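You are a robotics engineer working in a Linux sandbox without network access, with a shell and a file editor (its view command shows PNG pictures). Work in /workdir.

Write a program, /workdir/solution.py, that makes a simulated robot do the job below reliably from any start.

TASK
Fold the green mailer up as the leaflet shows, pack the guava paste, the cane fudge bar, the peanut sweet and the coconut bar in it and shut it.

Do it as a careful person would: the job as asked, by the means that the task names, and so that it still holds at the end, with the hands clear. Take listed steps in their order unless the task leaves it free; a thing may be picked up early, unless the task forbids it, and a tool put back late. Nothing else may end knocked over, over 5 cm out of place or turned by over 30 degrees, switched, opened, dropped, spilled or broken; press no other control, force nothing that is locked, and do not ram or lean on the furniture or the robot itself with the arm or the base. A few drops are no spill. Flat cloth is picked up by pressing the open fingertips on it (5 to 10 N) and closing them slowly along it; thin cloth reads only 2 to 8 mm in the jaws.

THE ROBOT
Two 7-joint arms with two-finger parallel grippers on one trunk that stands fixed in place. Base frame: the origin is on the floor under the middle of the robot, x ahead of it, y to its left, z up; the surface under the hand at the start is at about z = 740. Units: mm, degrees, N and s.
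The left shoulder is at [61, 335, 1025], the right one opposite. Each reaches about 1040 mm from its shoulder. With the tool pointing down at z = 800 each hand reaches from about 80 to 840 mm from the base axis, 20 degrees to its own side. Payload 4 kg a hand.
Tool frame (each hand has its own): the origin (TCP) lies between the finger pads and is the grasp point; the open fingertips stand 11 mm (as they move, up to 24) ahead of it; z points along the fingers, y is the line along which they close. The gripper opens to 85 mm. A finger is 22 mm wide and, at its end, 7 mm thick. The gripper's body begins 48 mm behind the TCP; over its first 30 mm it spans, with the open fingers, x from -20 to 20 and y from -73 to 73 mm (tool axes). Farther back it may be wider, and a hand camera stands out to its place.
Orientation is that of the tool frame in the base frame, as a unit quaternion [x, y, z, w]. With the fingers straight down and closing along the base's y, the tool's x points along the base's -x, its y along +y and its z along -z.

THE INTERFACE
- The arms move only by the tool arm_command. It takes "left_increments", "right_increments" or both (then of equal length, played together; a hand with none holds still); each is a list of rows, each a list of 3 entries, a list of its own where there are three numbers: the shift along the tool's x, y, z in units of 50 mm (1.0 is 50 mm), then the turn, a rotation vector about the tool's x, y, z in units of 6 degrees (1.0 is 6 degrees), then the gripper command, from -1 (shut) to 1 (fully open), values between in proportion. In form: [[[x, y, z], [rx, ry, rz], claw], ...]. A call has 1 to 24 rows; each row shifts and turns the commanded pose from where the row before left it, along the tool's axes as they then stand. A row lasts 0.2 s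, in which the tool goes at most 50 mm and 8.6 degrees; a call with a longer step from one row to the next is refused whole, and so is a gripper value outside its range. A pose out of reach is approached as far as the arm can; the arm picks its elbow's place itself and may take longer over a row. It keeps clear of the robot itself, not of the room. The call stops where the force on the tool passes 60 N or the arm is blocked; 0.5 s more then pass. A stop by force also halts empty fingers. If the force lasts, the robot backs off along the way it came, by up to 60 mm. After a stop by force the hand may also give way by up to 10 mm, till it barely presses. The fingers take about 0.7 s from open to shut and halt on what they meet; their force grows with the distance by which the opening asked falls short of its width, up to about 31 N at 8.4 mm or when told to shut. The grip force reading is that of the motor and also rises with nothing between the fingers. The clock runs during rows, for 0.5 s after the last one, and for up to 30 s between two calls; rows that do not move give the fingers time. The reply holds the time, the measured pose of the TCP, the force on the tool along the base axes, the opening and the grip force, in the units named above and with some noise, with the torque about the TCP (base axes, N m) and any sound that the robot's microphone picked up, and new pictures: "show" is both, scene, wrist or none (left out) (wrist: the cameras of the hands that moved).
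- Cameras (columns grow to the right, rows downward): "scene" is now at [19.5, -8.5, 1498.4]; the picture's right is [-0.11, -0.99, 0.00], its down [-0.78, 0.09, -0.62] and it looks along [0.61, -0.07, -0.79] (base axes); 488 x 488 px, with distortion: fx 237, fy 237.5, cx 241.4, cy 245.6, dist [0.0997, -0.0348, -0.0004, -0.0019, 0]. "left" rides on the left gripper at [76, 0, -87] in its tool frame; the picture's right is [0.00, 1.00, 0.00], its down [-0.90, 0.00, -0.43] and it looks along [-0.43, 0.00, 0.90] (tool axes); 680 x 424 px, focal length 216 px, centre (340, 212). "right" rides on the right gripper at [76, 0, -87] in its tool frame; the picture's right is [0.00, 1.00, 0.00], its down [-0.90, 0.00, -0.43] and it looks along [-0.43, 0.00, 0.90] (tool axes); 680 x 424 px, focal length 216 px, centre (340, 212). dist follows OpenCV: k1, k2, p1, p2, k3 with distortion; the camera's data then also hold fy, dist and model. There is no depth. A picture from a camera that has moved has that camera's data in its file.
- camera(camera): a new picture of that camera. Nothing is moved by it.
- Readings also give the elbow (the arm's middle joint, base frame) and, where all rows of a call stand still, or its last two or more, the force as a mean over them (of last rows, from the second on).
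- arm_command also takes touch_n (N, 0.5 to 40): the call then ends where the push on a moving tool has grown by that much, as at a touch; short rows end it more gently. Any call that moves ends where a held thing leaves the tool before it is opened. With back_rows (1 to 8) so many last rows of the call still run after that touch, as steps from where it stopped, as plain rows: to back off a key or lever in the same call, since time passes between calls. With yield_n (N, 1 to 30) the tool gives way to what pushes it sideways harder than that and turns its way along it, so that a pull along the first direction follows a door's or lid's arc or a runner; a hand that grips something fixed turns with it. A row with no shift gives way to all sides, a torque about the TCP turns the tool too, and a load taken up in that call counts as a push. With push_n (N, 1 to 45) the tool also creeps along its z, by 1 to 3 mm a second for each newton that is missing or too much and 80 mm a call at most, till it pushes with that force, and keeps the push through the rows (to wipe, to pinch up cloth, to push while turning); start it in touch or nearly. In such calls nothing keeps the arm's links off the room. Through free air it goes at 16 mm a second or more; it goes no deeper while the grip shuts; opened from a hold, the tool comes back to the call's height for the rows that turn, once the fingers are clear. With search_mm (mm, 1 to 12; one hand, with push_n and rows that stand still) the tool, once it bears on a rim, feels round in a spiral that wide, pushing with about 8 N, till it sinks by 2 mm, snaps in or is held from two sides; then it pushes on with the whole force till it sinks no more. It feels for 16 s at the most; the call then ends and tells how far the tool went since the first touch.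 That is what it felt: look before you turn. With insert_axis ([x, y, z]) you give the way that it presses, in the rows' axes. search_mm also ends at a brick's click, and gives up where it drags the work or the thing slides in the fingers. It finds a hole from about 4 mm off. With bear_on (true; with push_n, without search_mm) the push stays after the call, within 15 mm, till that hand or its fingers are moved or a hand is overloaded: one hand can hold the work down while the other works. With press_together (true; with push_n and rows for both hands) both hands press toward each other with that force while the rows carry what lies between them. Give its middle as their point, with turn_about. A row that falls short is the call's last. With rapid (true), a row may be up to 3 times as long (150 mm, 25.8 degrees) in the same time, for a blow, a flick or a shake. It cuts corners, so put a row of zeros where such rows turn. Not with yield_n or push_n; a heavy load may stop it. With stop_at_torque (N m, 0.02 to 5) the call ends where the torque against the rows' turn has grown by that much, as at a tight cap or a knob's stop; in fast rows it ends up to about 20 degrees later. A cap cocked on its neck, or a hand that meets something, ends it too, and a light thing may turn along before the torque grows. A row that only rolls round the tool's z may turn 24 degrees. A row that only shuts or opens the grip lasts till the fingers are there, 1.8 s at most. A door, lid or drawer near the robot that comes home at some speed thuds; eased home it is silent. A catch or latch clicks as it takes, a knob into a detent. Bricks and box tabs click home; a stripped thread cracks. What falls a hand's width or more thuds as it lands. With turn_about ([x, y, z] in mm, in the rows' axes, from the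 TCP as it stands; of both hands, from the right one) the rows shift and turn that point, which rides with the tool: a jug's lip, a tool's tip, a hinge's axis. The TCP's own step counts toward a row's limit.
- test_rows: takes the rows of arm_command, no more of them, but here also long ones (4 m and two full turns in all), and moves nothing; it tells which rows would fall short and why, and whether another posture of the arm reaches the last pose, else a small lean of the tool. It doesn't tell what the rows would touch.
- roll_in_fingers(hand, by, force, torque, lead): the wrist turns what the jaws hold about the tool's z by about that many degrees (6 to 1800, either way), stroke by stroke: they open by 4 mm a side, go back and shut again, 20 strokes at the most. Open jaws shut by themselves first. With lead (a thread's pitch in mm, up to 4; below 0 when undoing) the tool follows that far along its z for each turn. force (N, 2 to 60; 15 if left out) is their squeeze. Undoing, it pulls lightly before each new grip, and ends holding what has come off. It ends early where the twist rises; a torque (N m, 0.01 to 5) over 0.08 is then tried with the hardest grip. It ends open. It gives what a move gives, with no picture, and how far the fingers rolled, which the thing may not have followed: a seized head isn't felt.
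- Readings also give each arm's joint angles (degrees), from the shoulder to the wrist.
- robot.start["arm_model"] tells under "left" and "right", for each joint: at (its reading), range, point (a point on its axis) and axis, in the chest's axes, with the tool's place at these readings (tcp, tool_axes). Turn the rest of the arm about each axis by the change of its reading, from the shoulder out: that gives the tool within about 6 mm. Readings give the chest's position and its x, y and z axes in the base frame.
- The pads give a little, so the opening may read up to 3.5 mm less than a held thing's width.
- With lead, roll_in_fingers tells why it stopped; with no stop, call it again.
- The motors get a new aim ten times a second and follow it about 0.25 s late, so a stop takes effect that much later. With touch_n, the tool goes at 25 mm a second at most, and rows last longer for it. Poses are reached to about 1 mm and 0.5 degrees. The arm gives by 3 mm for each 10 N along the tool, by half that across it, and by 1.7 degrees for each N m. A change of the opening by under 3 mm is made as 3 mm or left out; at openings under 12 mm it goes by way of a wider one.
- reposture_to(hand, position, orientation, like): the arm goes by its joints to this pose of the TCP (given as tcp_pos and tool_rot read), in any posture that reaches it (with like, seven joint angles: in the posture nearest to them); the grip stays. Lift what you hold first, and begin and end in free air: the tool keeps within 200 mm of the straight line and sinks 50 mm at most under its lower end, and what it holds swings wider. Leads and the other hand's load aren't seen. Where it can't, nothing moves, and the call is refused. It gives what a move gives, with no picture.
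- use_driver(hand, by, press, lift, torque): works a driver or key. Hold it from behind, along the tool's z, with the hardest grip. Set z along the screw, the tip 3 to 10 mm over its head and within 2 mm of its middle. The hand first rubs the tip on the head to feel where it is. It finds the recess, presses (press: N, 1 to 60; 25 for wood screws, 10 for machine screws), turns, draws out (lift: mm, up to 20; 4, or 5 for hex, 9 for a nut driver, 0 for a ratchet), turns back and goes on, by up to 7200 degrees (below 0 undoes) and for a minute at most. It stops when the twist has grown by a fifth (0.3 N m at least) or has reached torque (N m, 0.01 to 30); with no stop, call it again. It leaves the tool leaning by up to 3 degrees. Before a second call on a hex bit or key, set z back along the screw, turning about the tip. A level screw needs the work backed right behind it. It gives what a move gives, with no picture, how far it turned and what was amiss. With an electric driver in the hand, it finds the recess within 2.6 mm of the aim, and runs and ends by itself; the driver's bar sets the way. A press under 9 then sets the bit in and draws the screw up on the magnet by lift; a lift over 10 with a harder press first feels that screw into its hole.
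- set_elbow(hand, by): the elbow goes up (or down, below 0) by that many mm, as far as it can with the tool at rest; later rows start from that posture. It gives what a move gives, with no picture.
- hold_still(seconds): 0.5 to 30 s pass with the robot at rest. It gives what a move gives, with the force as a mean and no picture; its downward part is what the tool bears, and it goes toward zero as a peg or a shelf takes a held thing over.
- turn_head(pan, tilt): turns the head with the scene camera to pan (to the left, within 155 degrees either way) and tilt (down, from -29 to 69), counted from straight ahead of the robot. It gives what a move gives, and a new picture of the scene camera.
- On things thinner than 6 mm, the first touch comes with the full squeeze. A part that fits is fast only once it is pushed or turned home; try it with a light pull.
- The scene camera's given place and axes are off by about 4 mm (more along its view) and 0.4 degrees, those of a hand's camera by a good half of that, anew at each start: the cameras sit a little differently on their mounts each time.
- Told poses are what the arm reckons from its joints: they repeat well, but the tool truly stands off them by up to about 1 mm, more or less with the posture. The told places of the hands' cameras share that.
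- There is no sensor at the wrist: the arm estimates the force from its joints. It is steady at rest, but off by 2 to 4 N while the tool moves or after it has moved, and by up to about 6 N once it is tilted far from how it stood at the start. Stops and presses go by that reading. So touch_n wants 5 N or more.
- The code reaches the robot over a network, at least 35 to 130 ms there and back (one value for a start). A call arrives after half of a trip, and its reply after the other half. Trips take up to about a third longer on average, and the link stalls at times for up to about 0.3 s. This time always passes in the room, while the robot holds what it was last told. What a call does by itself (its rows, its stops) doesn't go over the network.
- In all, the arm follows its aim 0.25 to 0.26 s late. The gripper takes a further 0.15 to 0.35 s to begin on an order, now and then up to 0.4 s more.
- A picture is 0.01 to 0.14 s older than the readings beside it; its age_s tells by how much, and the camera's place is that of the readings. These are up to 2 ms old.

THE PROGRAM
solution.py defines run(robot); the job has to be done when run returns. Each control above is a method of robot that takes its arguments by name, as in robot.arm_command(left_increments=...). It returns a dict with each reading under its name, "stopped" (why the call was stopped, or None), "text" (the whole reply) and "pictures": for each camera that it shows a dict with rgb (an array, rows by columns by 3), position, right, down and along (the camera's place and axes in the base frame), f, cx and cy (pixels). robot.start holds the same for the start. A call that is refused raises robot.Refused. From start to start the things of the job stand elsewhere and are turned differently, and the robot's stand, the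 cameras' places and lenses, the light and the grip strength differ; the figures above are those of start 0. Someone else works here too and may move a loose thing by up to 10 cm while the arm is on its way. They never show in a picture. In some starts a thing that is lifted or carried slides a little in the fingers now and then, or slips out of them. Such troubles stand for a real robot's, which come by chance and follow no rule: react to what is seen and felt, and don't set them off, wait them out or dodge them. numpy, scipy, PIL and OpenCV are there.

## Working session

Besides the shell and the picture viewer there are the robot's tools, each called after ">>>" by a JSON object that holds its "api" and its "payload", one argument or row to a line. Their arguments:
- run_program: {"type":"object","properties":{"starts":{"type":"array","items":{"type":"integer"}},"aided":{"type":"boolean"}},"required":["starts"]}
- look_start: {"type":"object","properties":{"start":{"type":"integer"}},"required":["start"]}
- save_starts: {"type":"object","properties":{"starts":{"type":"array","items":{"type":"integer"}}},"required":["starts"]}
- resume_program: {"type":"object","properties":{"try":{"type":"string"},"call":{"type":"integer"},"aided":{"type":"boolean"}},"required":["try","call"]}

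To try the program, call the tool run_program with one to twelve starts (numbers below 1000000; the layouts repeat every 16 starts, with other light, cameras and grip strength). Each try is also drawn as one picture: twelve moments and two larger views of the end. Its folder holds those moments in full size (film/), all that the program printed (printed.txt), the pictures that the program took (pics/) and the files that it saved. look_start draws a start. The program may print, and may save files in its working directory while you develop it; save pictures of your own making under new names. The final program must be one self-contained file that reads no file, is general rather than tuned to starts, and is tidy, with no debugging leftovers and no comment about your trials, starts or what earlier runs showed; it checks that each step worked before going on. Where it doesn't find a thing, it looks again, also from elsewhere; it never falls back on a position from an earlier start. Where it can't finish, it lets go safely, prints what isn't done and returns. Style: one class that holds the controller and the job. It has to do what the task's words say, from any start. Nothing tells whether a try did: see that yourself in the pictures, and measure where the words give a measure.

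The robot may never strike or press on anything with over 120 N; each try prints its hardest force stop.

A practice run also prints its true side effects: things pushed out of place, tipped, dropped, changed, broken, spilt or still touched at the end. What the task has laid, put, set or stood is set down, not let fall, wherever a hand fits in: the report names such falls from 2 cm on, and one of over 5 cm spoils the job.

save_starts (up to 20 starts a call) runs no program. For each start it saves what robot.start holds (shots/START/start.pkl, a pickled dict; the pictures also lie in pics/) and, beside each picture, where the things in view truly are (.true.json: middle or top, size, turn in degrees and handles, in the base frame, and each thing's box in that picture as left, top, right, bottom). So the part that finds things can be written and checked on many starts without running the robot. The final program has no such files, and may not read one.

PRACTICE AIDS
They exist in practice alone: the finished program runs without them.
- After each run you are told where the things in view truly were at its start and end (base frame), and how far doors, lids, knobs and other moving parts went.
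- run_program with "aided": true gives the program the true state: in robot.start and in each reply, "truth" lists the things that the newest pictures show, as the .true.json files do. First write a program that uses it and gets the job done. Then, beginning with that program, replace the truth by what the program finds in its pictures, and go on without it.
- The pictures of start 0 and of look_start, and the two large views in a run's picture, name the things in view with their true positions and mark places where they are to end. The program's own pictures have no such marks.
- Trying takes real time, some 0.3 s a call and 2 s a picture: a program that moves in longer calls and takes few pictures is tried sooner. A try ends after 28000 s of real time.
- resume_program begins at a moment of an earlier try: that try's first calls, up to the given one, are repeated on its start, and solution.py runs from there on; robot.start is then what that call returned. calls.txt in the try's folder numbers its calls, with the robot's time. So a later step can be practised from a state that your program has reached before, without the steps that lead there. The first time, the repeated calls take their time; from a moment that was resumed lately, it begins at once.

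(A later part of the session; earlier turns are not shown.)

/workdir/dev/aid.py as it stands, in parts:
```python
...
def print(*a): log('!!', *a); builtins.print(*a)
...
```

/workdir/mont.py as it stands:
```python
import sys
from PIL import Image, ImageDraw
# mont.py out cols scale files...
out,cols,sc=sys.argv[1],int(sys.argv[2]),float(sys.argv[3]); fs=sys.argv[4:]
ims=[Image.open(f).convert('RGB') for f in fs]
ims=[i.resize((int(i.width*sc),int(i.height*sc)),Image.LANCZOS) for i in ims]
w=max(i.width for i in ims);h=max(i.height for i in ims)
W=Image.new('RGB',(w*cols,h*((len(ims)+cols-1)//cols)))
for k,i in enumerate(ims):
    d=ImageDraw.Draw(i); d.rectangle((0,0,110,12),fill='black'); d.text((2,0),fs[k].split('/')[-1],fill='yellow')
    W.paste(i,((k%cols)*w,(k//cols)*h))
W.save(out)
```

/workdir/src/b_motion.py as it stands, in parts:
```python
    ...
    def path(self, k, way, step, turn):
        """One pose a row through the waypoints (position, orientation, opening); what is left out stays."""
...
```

View /workdir/tmp/m_066_before.png

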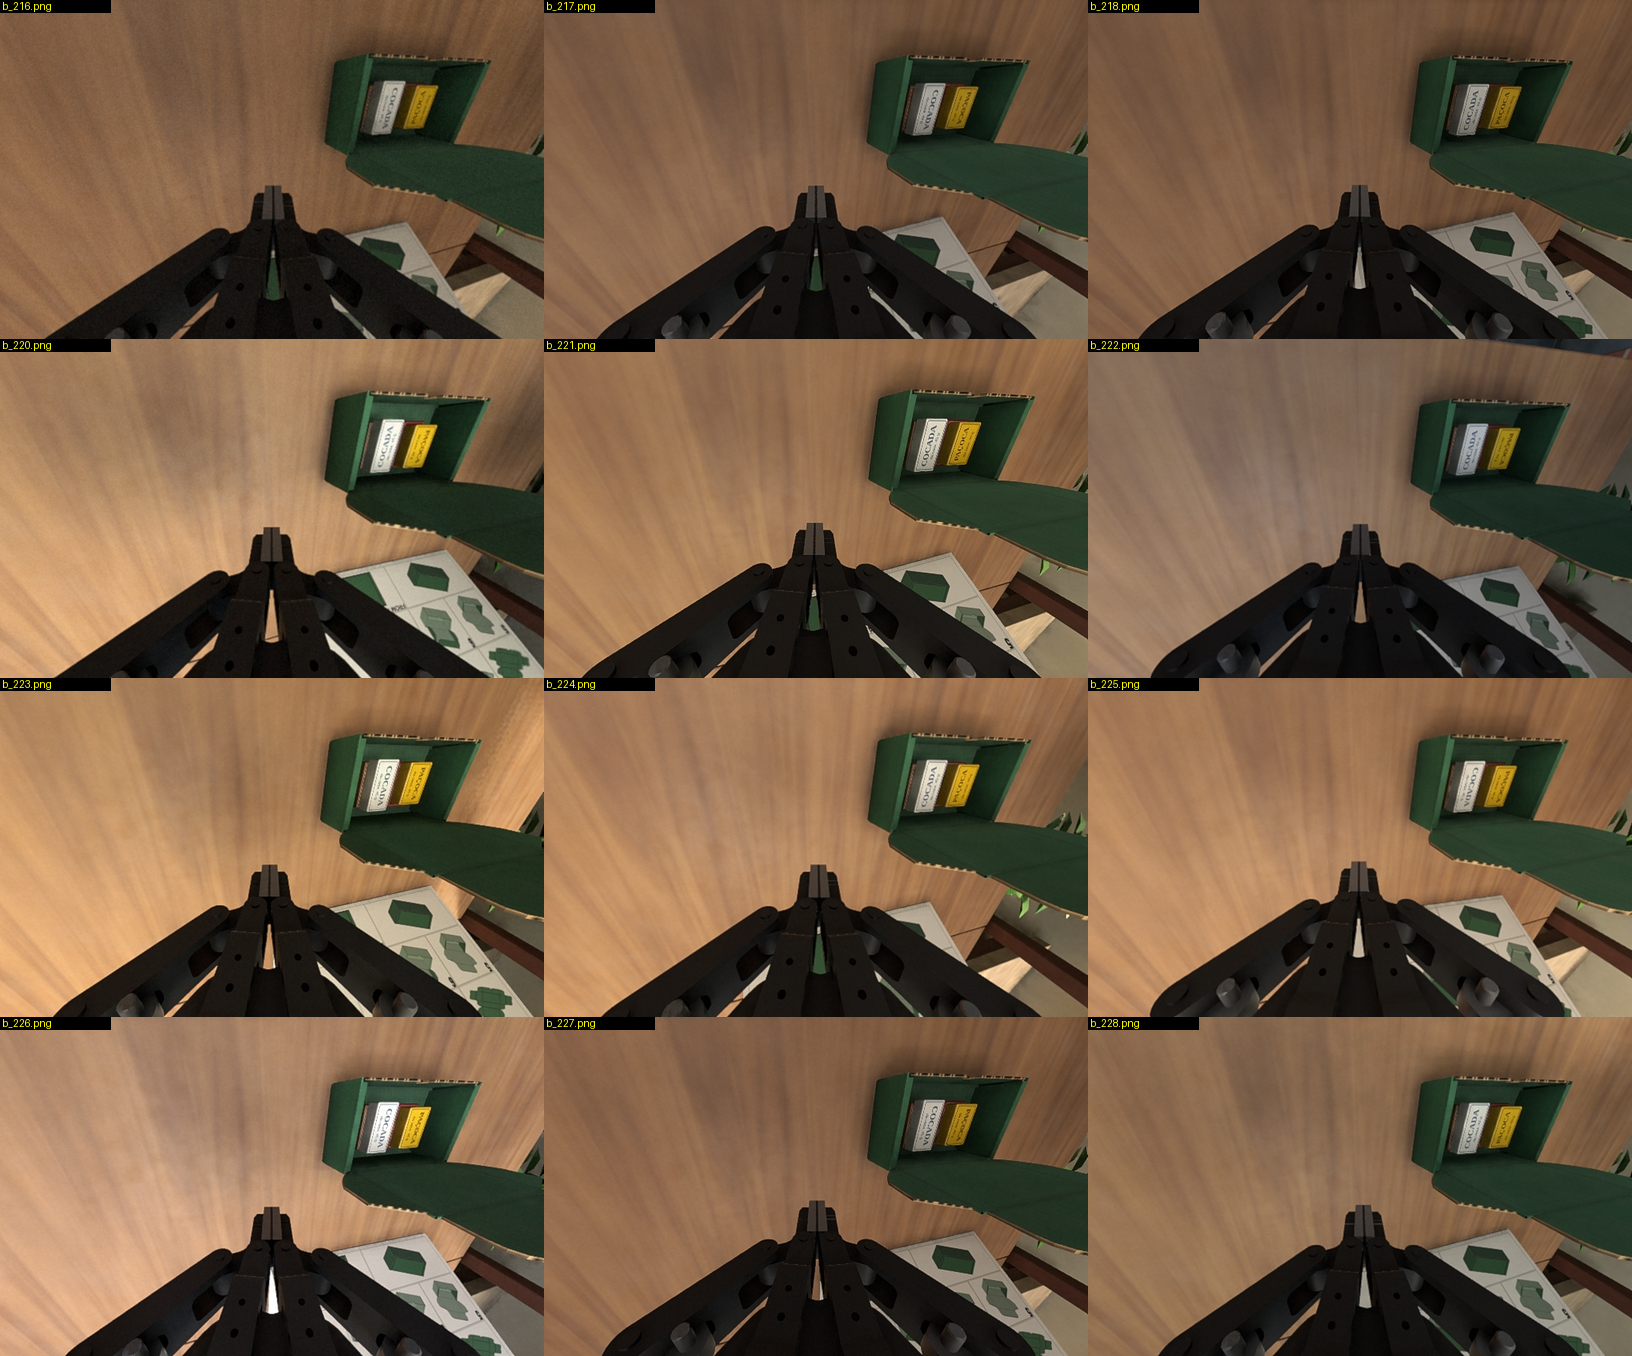

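View /workdir/tmp/m_066_after.png

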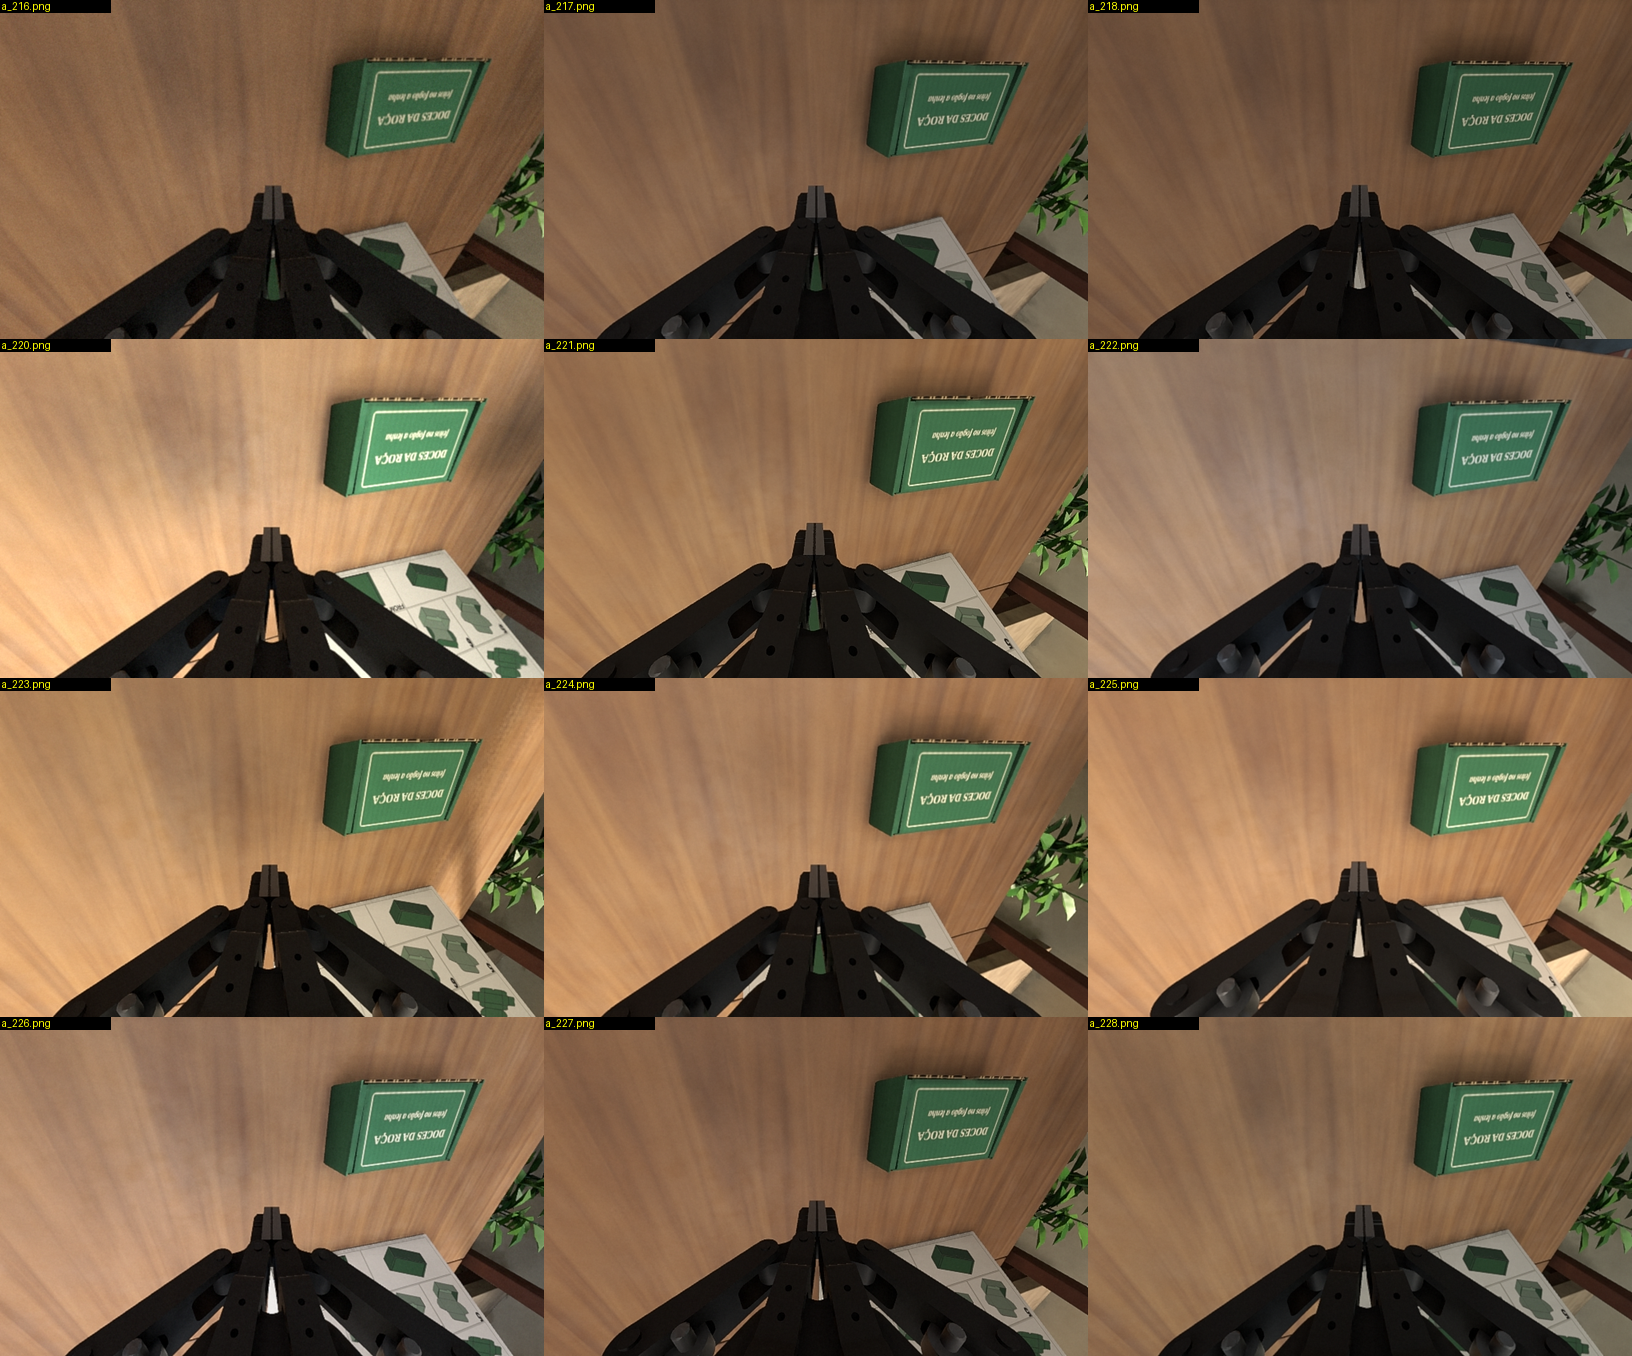

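```bash
cd /workdir; cat > tmp/seq.py <<'E'
import glob,os,re
for d in sorted(glob.glob('runs/065_*')+glob.glob('runs/066_*')):
    fs=sorted((int(os.path.basename(f).split('_')[0]),os.path.basename(f).split('_')[1][0]) for f in glob.glob(d+'/pics/*.png'))
    s=''.join(c for _,c in fs).replace('s','|')
    print(d[5:],len(s),s)
E
python3 tmp/seq.py
```

```text
065_start203 115 lr|||lr|lr|rllllllrr|rl|rl|rl|rl|rl|rl|rl|rl|rl|rl|r|r|r|l|l|l|l|r|r|rl|rll|rl|rll|rl|lrr|lr|lr|lrr|lr|lrr|lr|rl|rl
065_start206 102 lr|||lr|lr|rlllllll|rl|rl|rl|rl|rl|rl|r|r|r|l|l|l|l|r|r|rl|rll|rl|rll|lr|lr|rll|rl|lrr|lr|lrr|lr|rl|rl
065_start207 102 lr|||lr|lr|rlllrr|rl|rl|rl|rl|rl|rl|rl|rl|rl|rl|r|r|r|l|l|l|l|r|r|rl|rll|rl|rll|rl|lrr|lr|lrr|lr|rl|rl
065_start208 133 lr|||lr|lr|rlll|rl|rl|rl|rl|rl|rl|rl|rl|rl|rl|rl|rl|rl|rl|rl|rl|rl|rl|rl|rl|rl|r|r|r|l|l|l|l|r|r|rl|rll|rl|rll|rl|lrr|lr|lrr|lr|rl|rl
065_start209 92 lr|||lr|lr|rlllllrr|rl|rl|rl|rl|rl|rl|r|r|r|l|l|l|l|r|r|rl|rll|rl|rll|rl|lrr|lr|lrr|lr|rl|rl
065_start210 106 lr|||lr|lr|rlllrr|rl|rl|rl|rl|rl|rl|rl|rl|rl|rl|r|r|r|l|l|l|l|r|r|rl|rll|rll|rl|rll|rl|lrr|lr|lrr|lr|rl|rl
065_start211 102 lr|||lr|lr|rlllrrrr|rl|rl|rl|rl|rl|rl|rl|rl|r|r|r|l|l|l|l|r|r|rl|rll|rl|rll|rl|lrr|lr|lrr|lrr|lr|rl|rl
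065_start212 90 lr|||lr|lr|rlllll|rl|rl|rl|rl|rl|rl|r|r|r|l|l|l|l|r|r|rl|rll|rl|rll|rl|lrr|lr|lrr|lr|rl|rl
065_start213 109 lr|||lr|lr|rlllrr|rl|rl|rl|rl|rl|rl|rl|rl|rl|r|r|r|l|l|l|l|r|r|rl|rll|lr|lr|rll|rl|rll|rl|lrr|lr|lrr|lr|rl|rl
065_start214 151 lr|||lr|lr|rlrr|rl|rl|rl|rl|rl|rl|rl|rl|rl|rl|rl|rl|rl|rl|rl|rl|rl|rl|rl|rl|rl|rl|rl|rl|r|r|r|l|l|l|l|r|r|rl|rll|rl|rll|rl|lrrr|lrr|lrr|lr|lrr|lr|rl|rl
065_start215 96 lr|||lr|lr|rlllll|rl|rl|rl|rl|rl|rl|rl|rl|r|r|r|l|l|l|l|r|r|rl|rll|rl|rll|rl|lrr|lr|lrr|lr|rl|rl
065_start219 107 lr|||lr|lr|rllllllllrr|rl|rl|rl|rl|rl|rl|rl|rl|rl|rl|r|r|r|l|l|l|l|r|r|rl|rll|rl|rll|rl|lrr|lr|lrr|lr|rl|rl
066_start216 112 lr|||lr|lr|rlllllrrrr|rl|rl|rl|rl|rl|rl|rl|rl|rl|rl|rl|rl|r|r|r|l|l|l|l|r|r|rl|rll|rl|rll|rl|lrr|lr|lrr|lr|rl|rl
066_start217 88 lr|||lr|lr|rlllrr|rl|rl|rl|rl|rl|rl|r|r|r|l|l|l|l|r|rl|rll|rl|rll|rl|lrr|lr|lrr|lr|rl|rl
066_start218 97 lr|||lr|lr|rlll|rl|rl|rl|rl|rl|rl|r|r|r|l|l|l|l|r|r|rl|rll|rl|rll|rl|lrr|lrrr|lrr|lr|lrr|lr|rl|rl
066_start220 146 lr|||lr|lr|rlrrrr|rl|rl|rl|rl|rl|rl|rl|rl|rl|rl|rl|rl|rl|rl|rl|rl|rl|rl|rl|rl|rl|rl|r|r|r|l|l|l|l|r|r|rl|rll|rl|rll|rl|lrr|lrr|lrr|lr|lrr|lr|rl|rl
066_start221 100 lr|||lr|lr|rlll|rl|rl|rl|rl|rl|rl|rl|rl|rl|rl|r|r|r|l|l|l|l|r|r|rl|rll|rl|rll|rl|lrr|lr|lrr|lr|rl|rl
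066_start222 90 lr|||lr|lr|rlllll|rl|rl|rl|rl|rl|rl|r|r|r|l|l|l|l|r|r|rl|rll|rl|rll|rl|lrr|lr|lrr|lr|rl|rl
066_start223 102 lr|||lr|lr|rlllrr|rl|rl|rl|rl|rl|rl|rl|rl|rl|rl|r|r|r|l|l|l|l|r|r|rl|rll|rl|rll|rl|lrr|lr|lrr|lr|rl|rl
066_start224 132 lr|||lr|lr|rlll|rl|rl|rl|rl|rl|rl|rl|rl|rl|rl|rl|rl|rl|rl|rl|rl|rl|rl|rl|r|r|r|l|l|l|l|r|r|rl|rll|rl|rlll|rll|rl|lrr|lr|lrr|lr|rl|rl
066_start225 92 lr|||lr|lr|rlllllrr|rl|rl|rl|rl|rl|rl|r|r|r|l|l|l|l|r|r|rl|rll|rl|rll|rl|lrr|lr|lrr|lr|rl|rl
066_start226 115 lr|||lr|lr|rlllrr|rl|rl|rl|rl|rl|rl|rl|rl|rl|rl|rl|rl|rl|rl|r|r|r|l|l|l|l|r|r|rl|rll|rl|rlll|rl|lrr|lr|lrr|lr|rl|rl
066_start227 97 lr|||lr|lr|rlllrrrr|rl|rl|rl|rl|rl|rl|r|r|r|l|l|l|l|r|r|rl|rlll|rll|rl|rll|rl|lrr|lr|lrr|lr|rl|rl
066_start228 88 lr|||lr|lr|rlll|rl|rl|rl|rl|rl|rl|r|r|r|l|l|l|l|r|r|rl|rll|rl|rll|rl|lrr|lr|lrr|lr|rl|rl
```

```bash
cd /workdir; cat > tmp/seq2.py <<'E'
import glob,os,re,json
for d in ['065_start203','065_start206','065_start210','065_start211','065_start213','065_start214','066_start218','066_start220','066_start224','066_start226','066_start227']:
    fs=sorted((int(os.path.basename(f).split('_')[0]),os.path.basename(f).split('_')[1][0]) for f in glob.glob('runs/'+d+'/pics/*.png'))
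    s=''.join(c for _,c in fs)
    i=s.index('srsrsrslslslsl')+14
    print(d,' '.join(('| ' if c=='s' else '')+f'{n}{c}' for n,c in fs[i+4:]))
E
python3 tmp/seq2.py; cat runs/066_start218/pics/$(ls runs/066_start218/pics | grep json | tail -1)
```

```text
065_start203 | 288s 289r 290l | 294s 295r 298l 300l | 305s 306r 314l | 319s 320r 323l 325l | 330s 331r 339l | 344s 345l 348r 350r | 357s 358l 359r | 362s 363l 364r | 369s 370l 373r 375r | 380s 381l 389r | 394s 395l 398r 400r | 405s 406l 414r | 417s 418r 419l | 457s 458r 459l
065_start206 | 254s 255r 256l | 260s 261r 265l 267l | 274s 275r 283l | 288s 289r 292l 294l | 301s 302l 303r | 306s 307l 308r | 313s 314r 317l 319l | 324s 325r 333l | 338s 339l 342r 344r | 349s 350l 358r | 363s 364l 367r 369r | 374s 375l 383r | 386s 387r 388l | 426s 427r 428l
065_start210 | 271s 272r 273l | 277s 278r 281l 283l | 288s 289r 292l 294l | 300s 301r 309l | 314s 315r 318l 320l | 325s 326r 334l | 339s 340l 344r 346r | 352s 353l 361r | 366s 367l 370r 372r | 377s 378l 386r | 389s 390r 391l | 429s 430r 431l
065_start211 | 273s 274r 275l | 279s 280r 284l 286l | 292s 293r 301l | 306s 307r 310l 312l | 317s 318r 326l | 331s 332l 336r 338r | 344s 345l 353r | 358s 359l 362r 364r | 369s 370l 373r 375r | 380s 381l 389r | 392s 393r 394l | 432s 433r 434l
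065_start213 | 264s 265r 266l | 270s 271r 274l 276l | 283s 284l 285r | 288s 289l 290r | 295s 296r 299l 301l | 306s 307r 315l | 320s 321r 324l 326l | 331s 332r 340l | 345s 346l 349r 351r | 356s 357l 365r | 370s 371l 374r 376r | 382s 383l 391r | 394s 395r 396l | 434s 435r 436l
065_start214 | 339s 340r 341l | 345s 346r 350l 352l | 358s 359r 367l | 372s 373r 376l 378l | 383s 384r 392l | 397s 398l 402r 404r 411r | 416s 417l 421r 423r | 428s 429l 432r 434r | 440s 441l 449r | 454s 455l 458r 460r | 465s 466l 474r | 477s 478r 479l | 517s 518r 519l
066_start218 | 232s 233r 234l | 238s 239r 242l 244l | 249s 250r 258l | 263s 264r 267l 269l | 274s 275r 283l | 288s 289l 292r 294r | 299s 300l 303r 305r 312r | 317s 318l 321r 323r | 328s 329l 337r | 342s 343l 346r 348r | 353s 354l 362r | 365s 366r 367l | 405s 406r 407l
066_start220 | 338s 339r 340l | 344s 345r 348l 350l | 355s 356r 364l | 369s 370r 373l 375l | 380s 381r 389l | 394s 395l 399r 401r | 406s 407l 410r 412r | 423s 424l 427r 429r | 435s 436l 444r | 449s 450l 453r 455r | 460s 461l 469r | 472s 473r 474l | 512s 513r 514l
066_start224 | 308s 309r 310l | 314s 315r 318l 320l | 325s 326r 334l | 339s 340r 343l 345l 347l | 353s 354r 357l 359l | 364s 365r 373l | 378s 379l 382r 384r | 389s 390l 398r | 403s 404l 407r 409r | 414s 415l 423r | 426s 427r 428l | 466s 467r 468l
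066_start226 | 300s 301r 302l | 306s 307r 310l 312l | 317s 318r 326l | 331s 332r 335l 337l 340l | 345s 346r 354l | 359s 360l 364r 366r | 372s 373l 381r | 386s 387l 390r 392r | 397s 398l 406r | 409s 410r 411l | 449s 450r 451l
066_start227 | 263s 264r 265l | 269s 270r 274l 276l 283l | 289s 290r 293l 295l | 300s 301r 309l | 314s 315r 318l 320l | 325s 326r 334l | 339s 340l 344r 346r | 352s 353l 361r | 366s 367l 370r 372r | 377s 378l 386r | 389s 390r 391l | 429s 430r 431l
{"position": [568.5, 244.1, 983.2], "right": [0.0033, 0.9657, -0.2596], "down": [0.9043, 0.108, 0.413], "along": [0.4269, -0.2362, -0.873], "f": 215.5, "cx": 340.0, "cy": 212.0, "age_s": 0.031}
```

```bash
cd /workdir; g(){ d=$1; shift; for p in "$@"; do n=${p%[lr]}; c=${p: -1}; [ $c = l ] && c=left || c=right; cp runs/$d/pics/$(printf %03d $n)_$c.png tmp/q${d##*start}_$p.png; echo tmp/q${d##*start}_$p.png; done; }
python3 mont.py tmp/m_rep1.png 4 0.62 $(g 065_start203 348r 350r 359r 373r; g 065_start206 292l 294l 302l 317l; g 065_start210 281l 283l 292l 294l; g 065_start211 362r 364r 373r 375r; g 065_start213 274l 276l 284l 299l)
python3 mont.py tmp/m_rep2.png 4 0.62 $(g 065_start214 404r 411r 423r 432r; g 066_start218 294r 305r 312r 321r; g 066_start220 401r 410r 412r 427r; g 066_start224 343l 345l 347l 357l; g 066_start227 274l 276l 283l 293l)
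```

```text
(no output)
```

View /workdir/tmp/m_rep1.png

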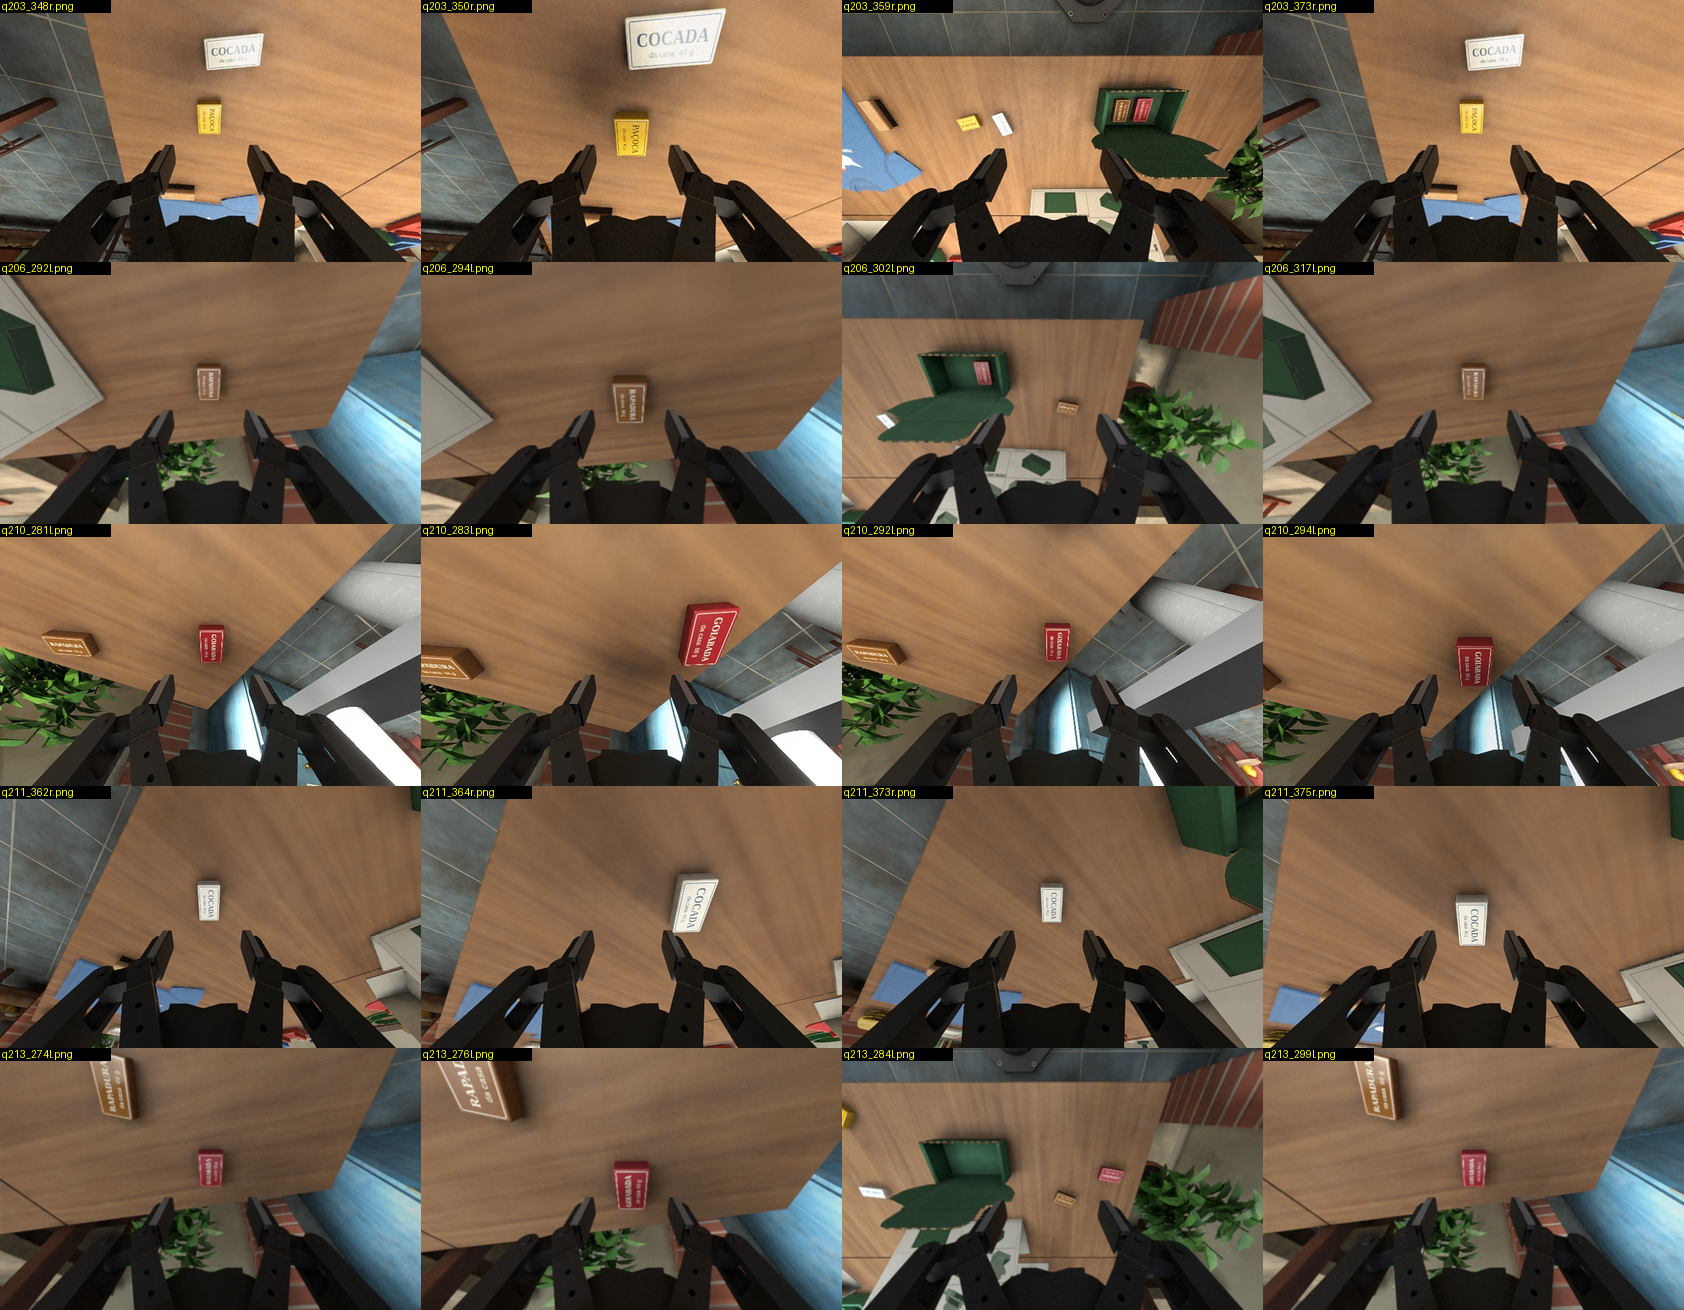

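View /workdir/tmp/m_rep2.png

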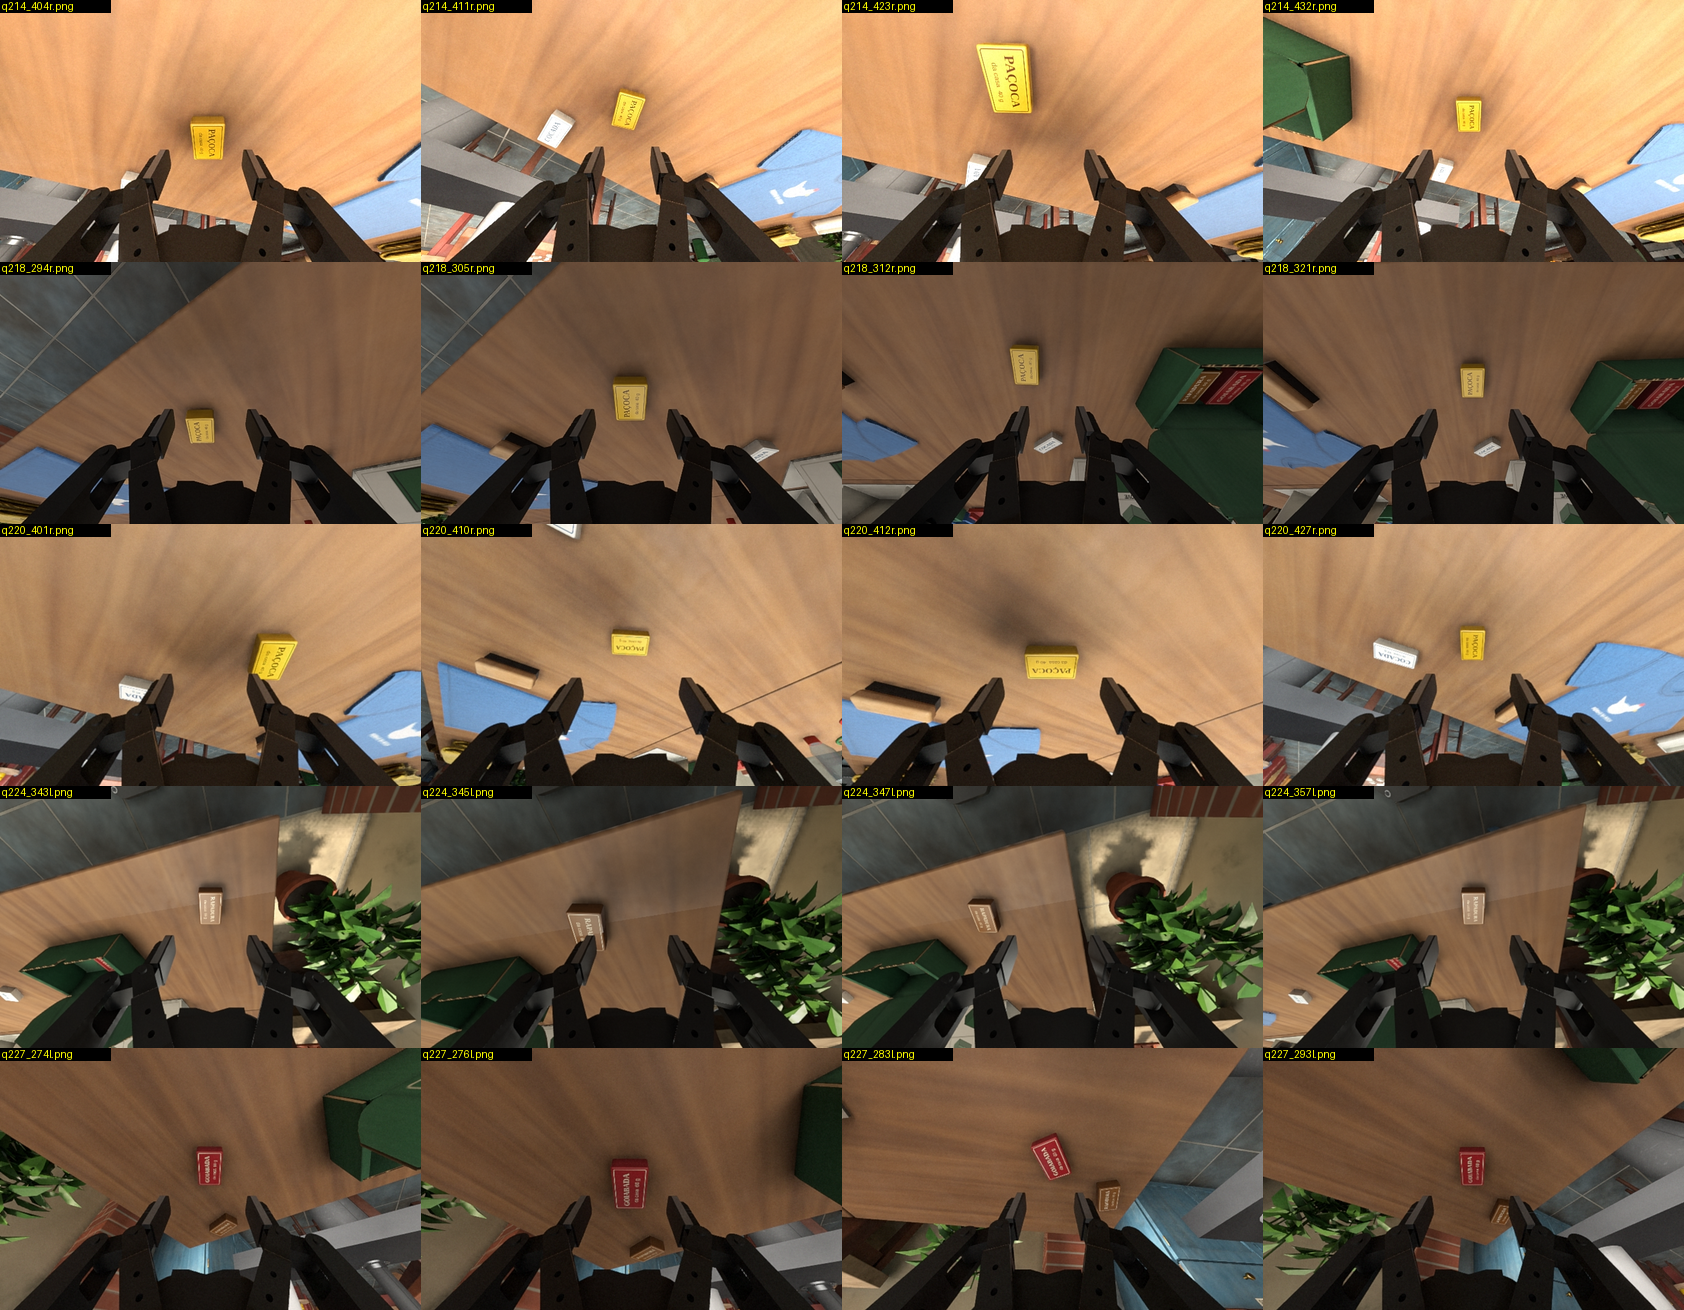

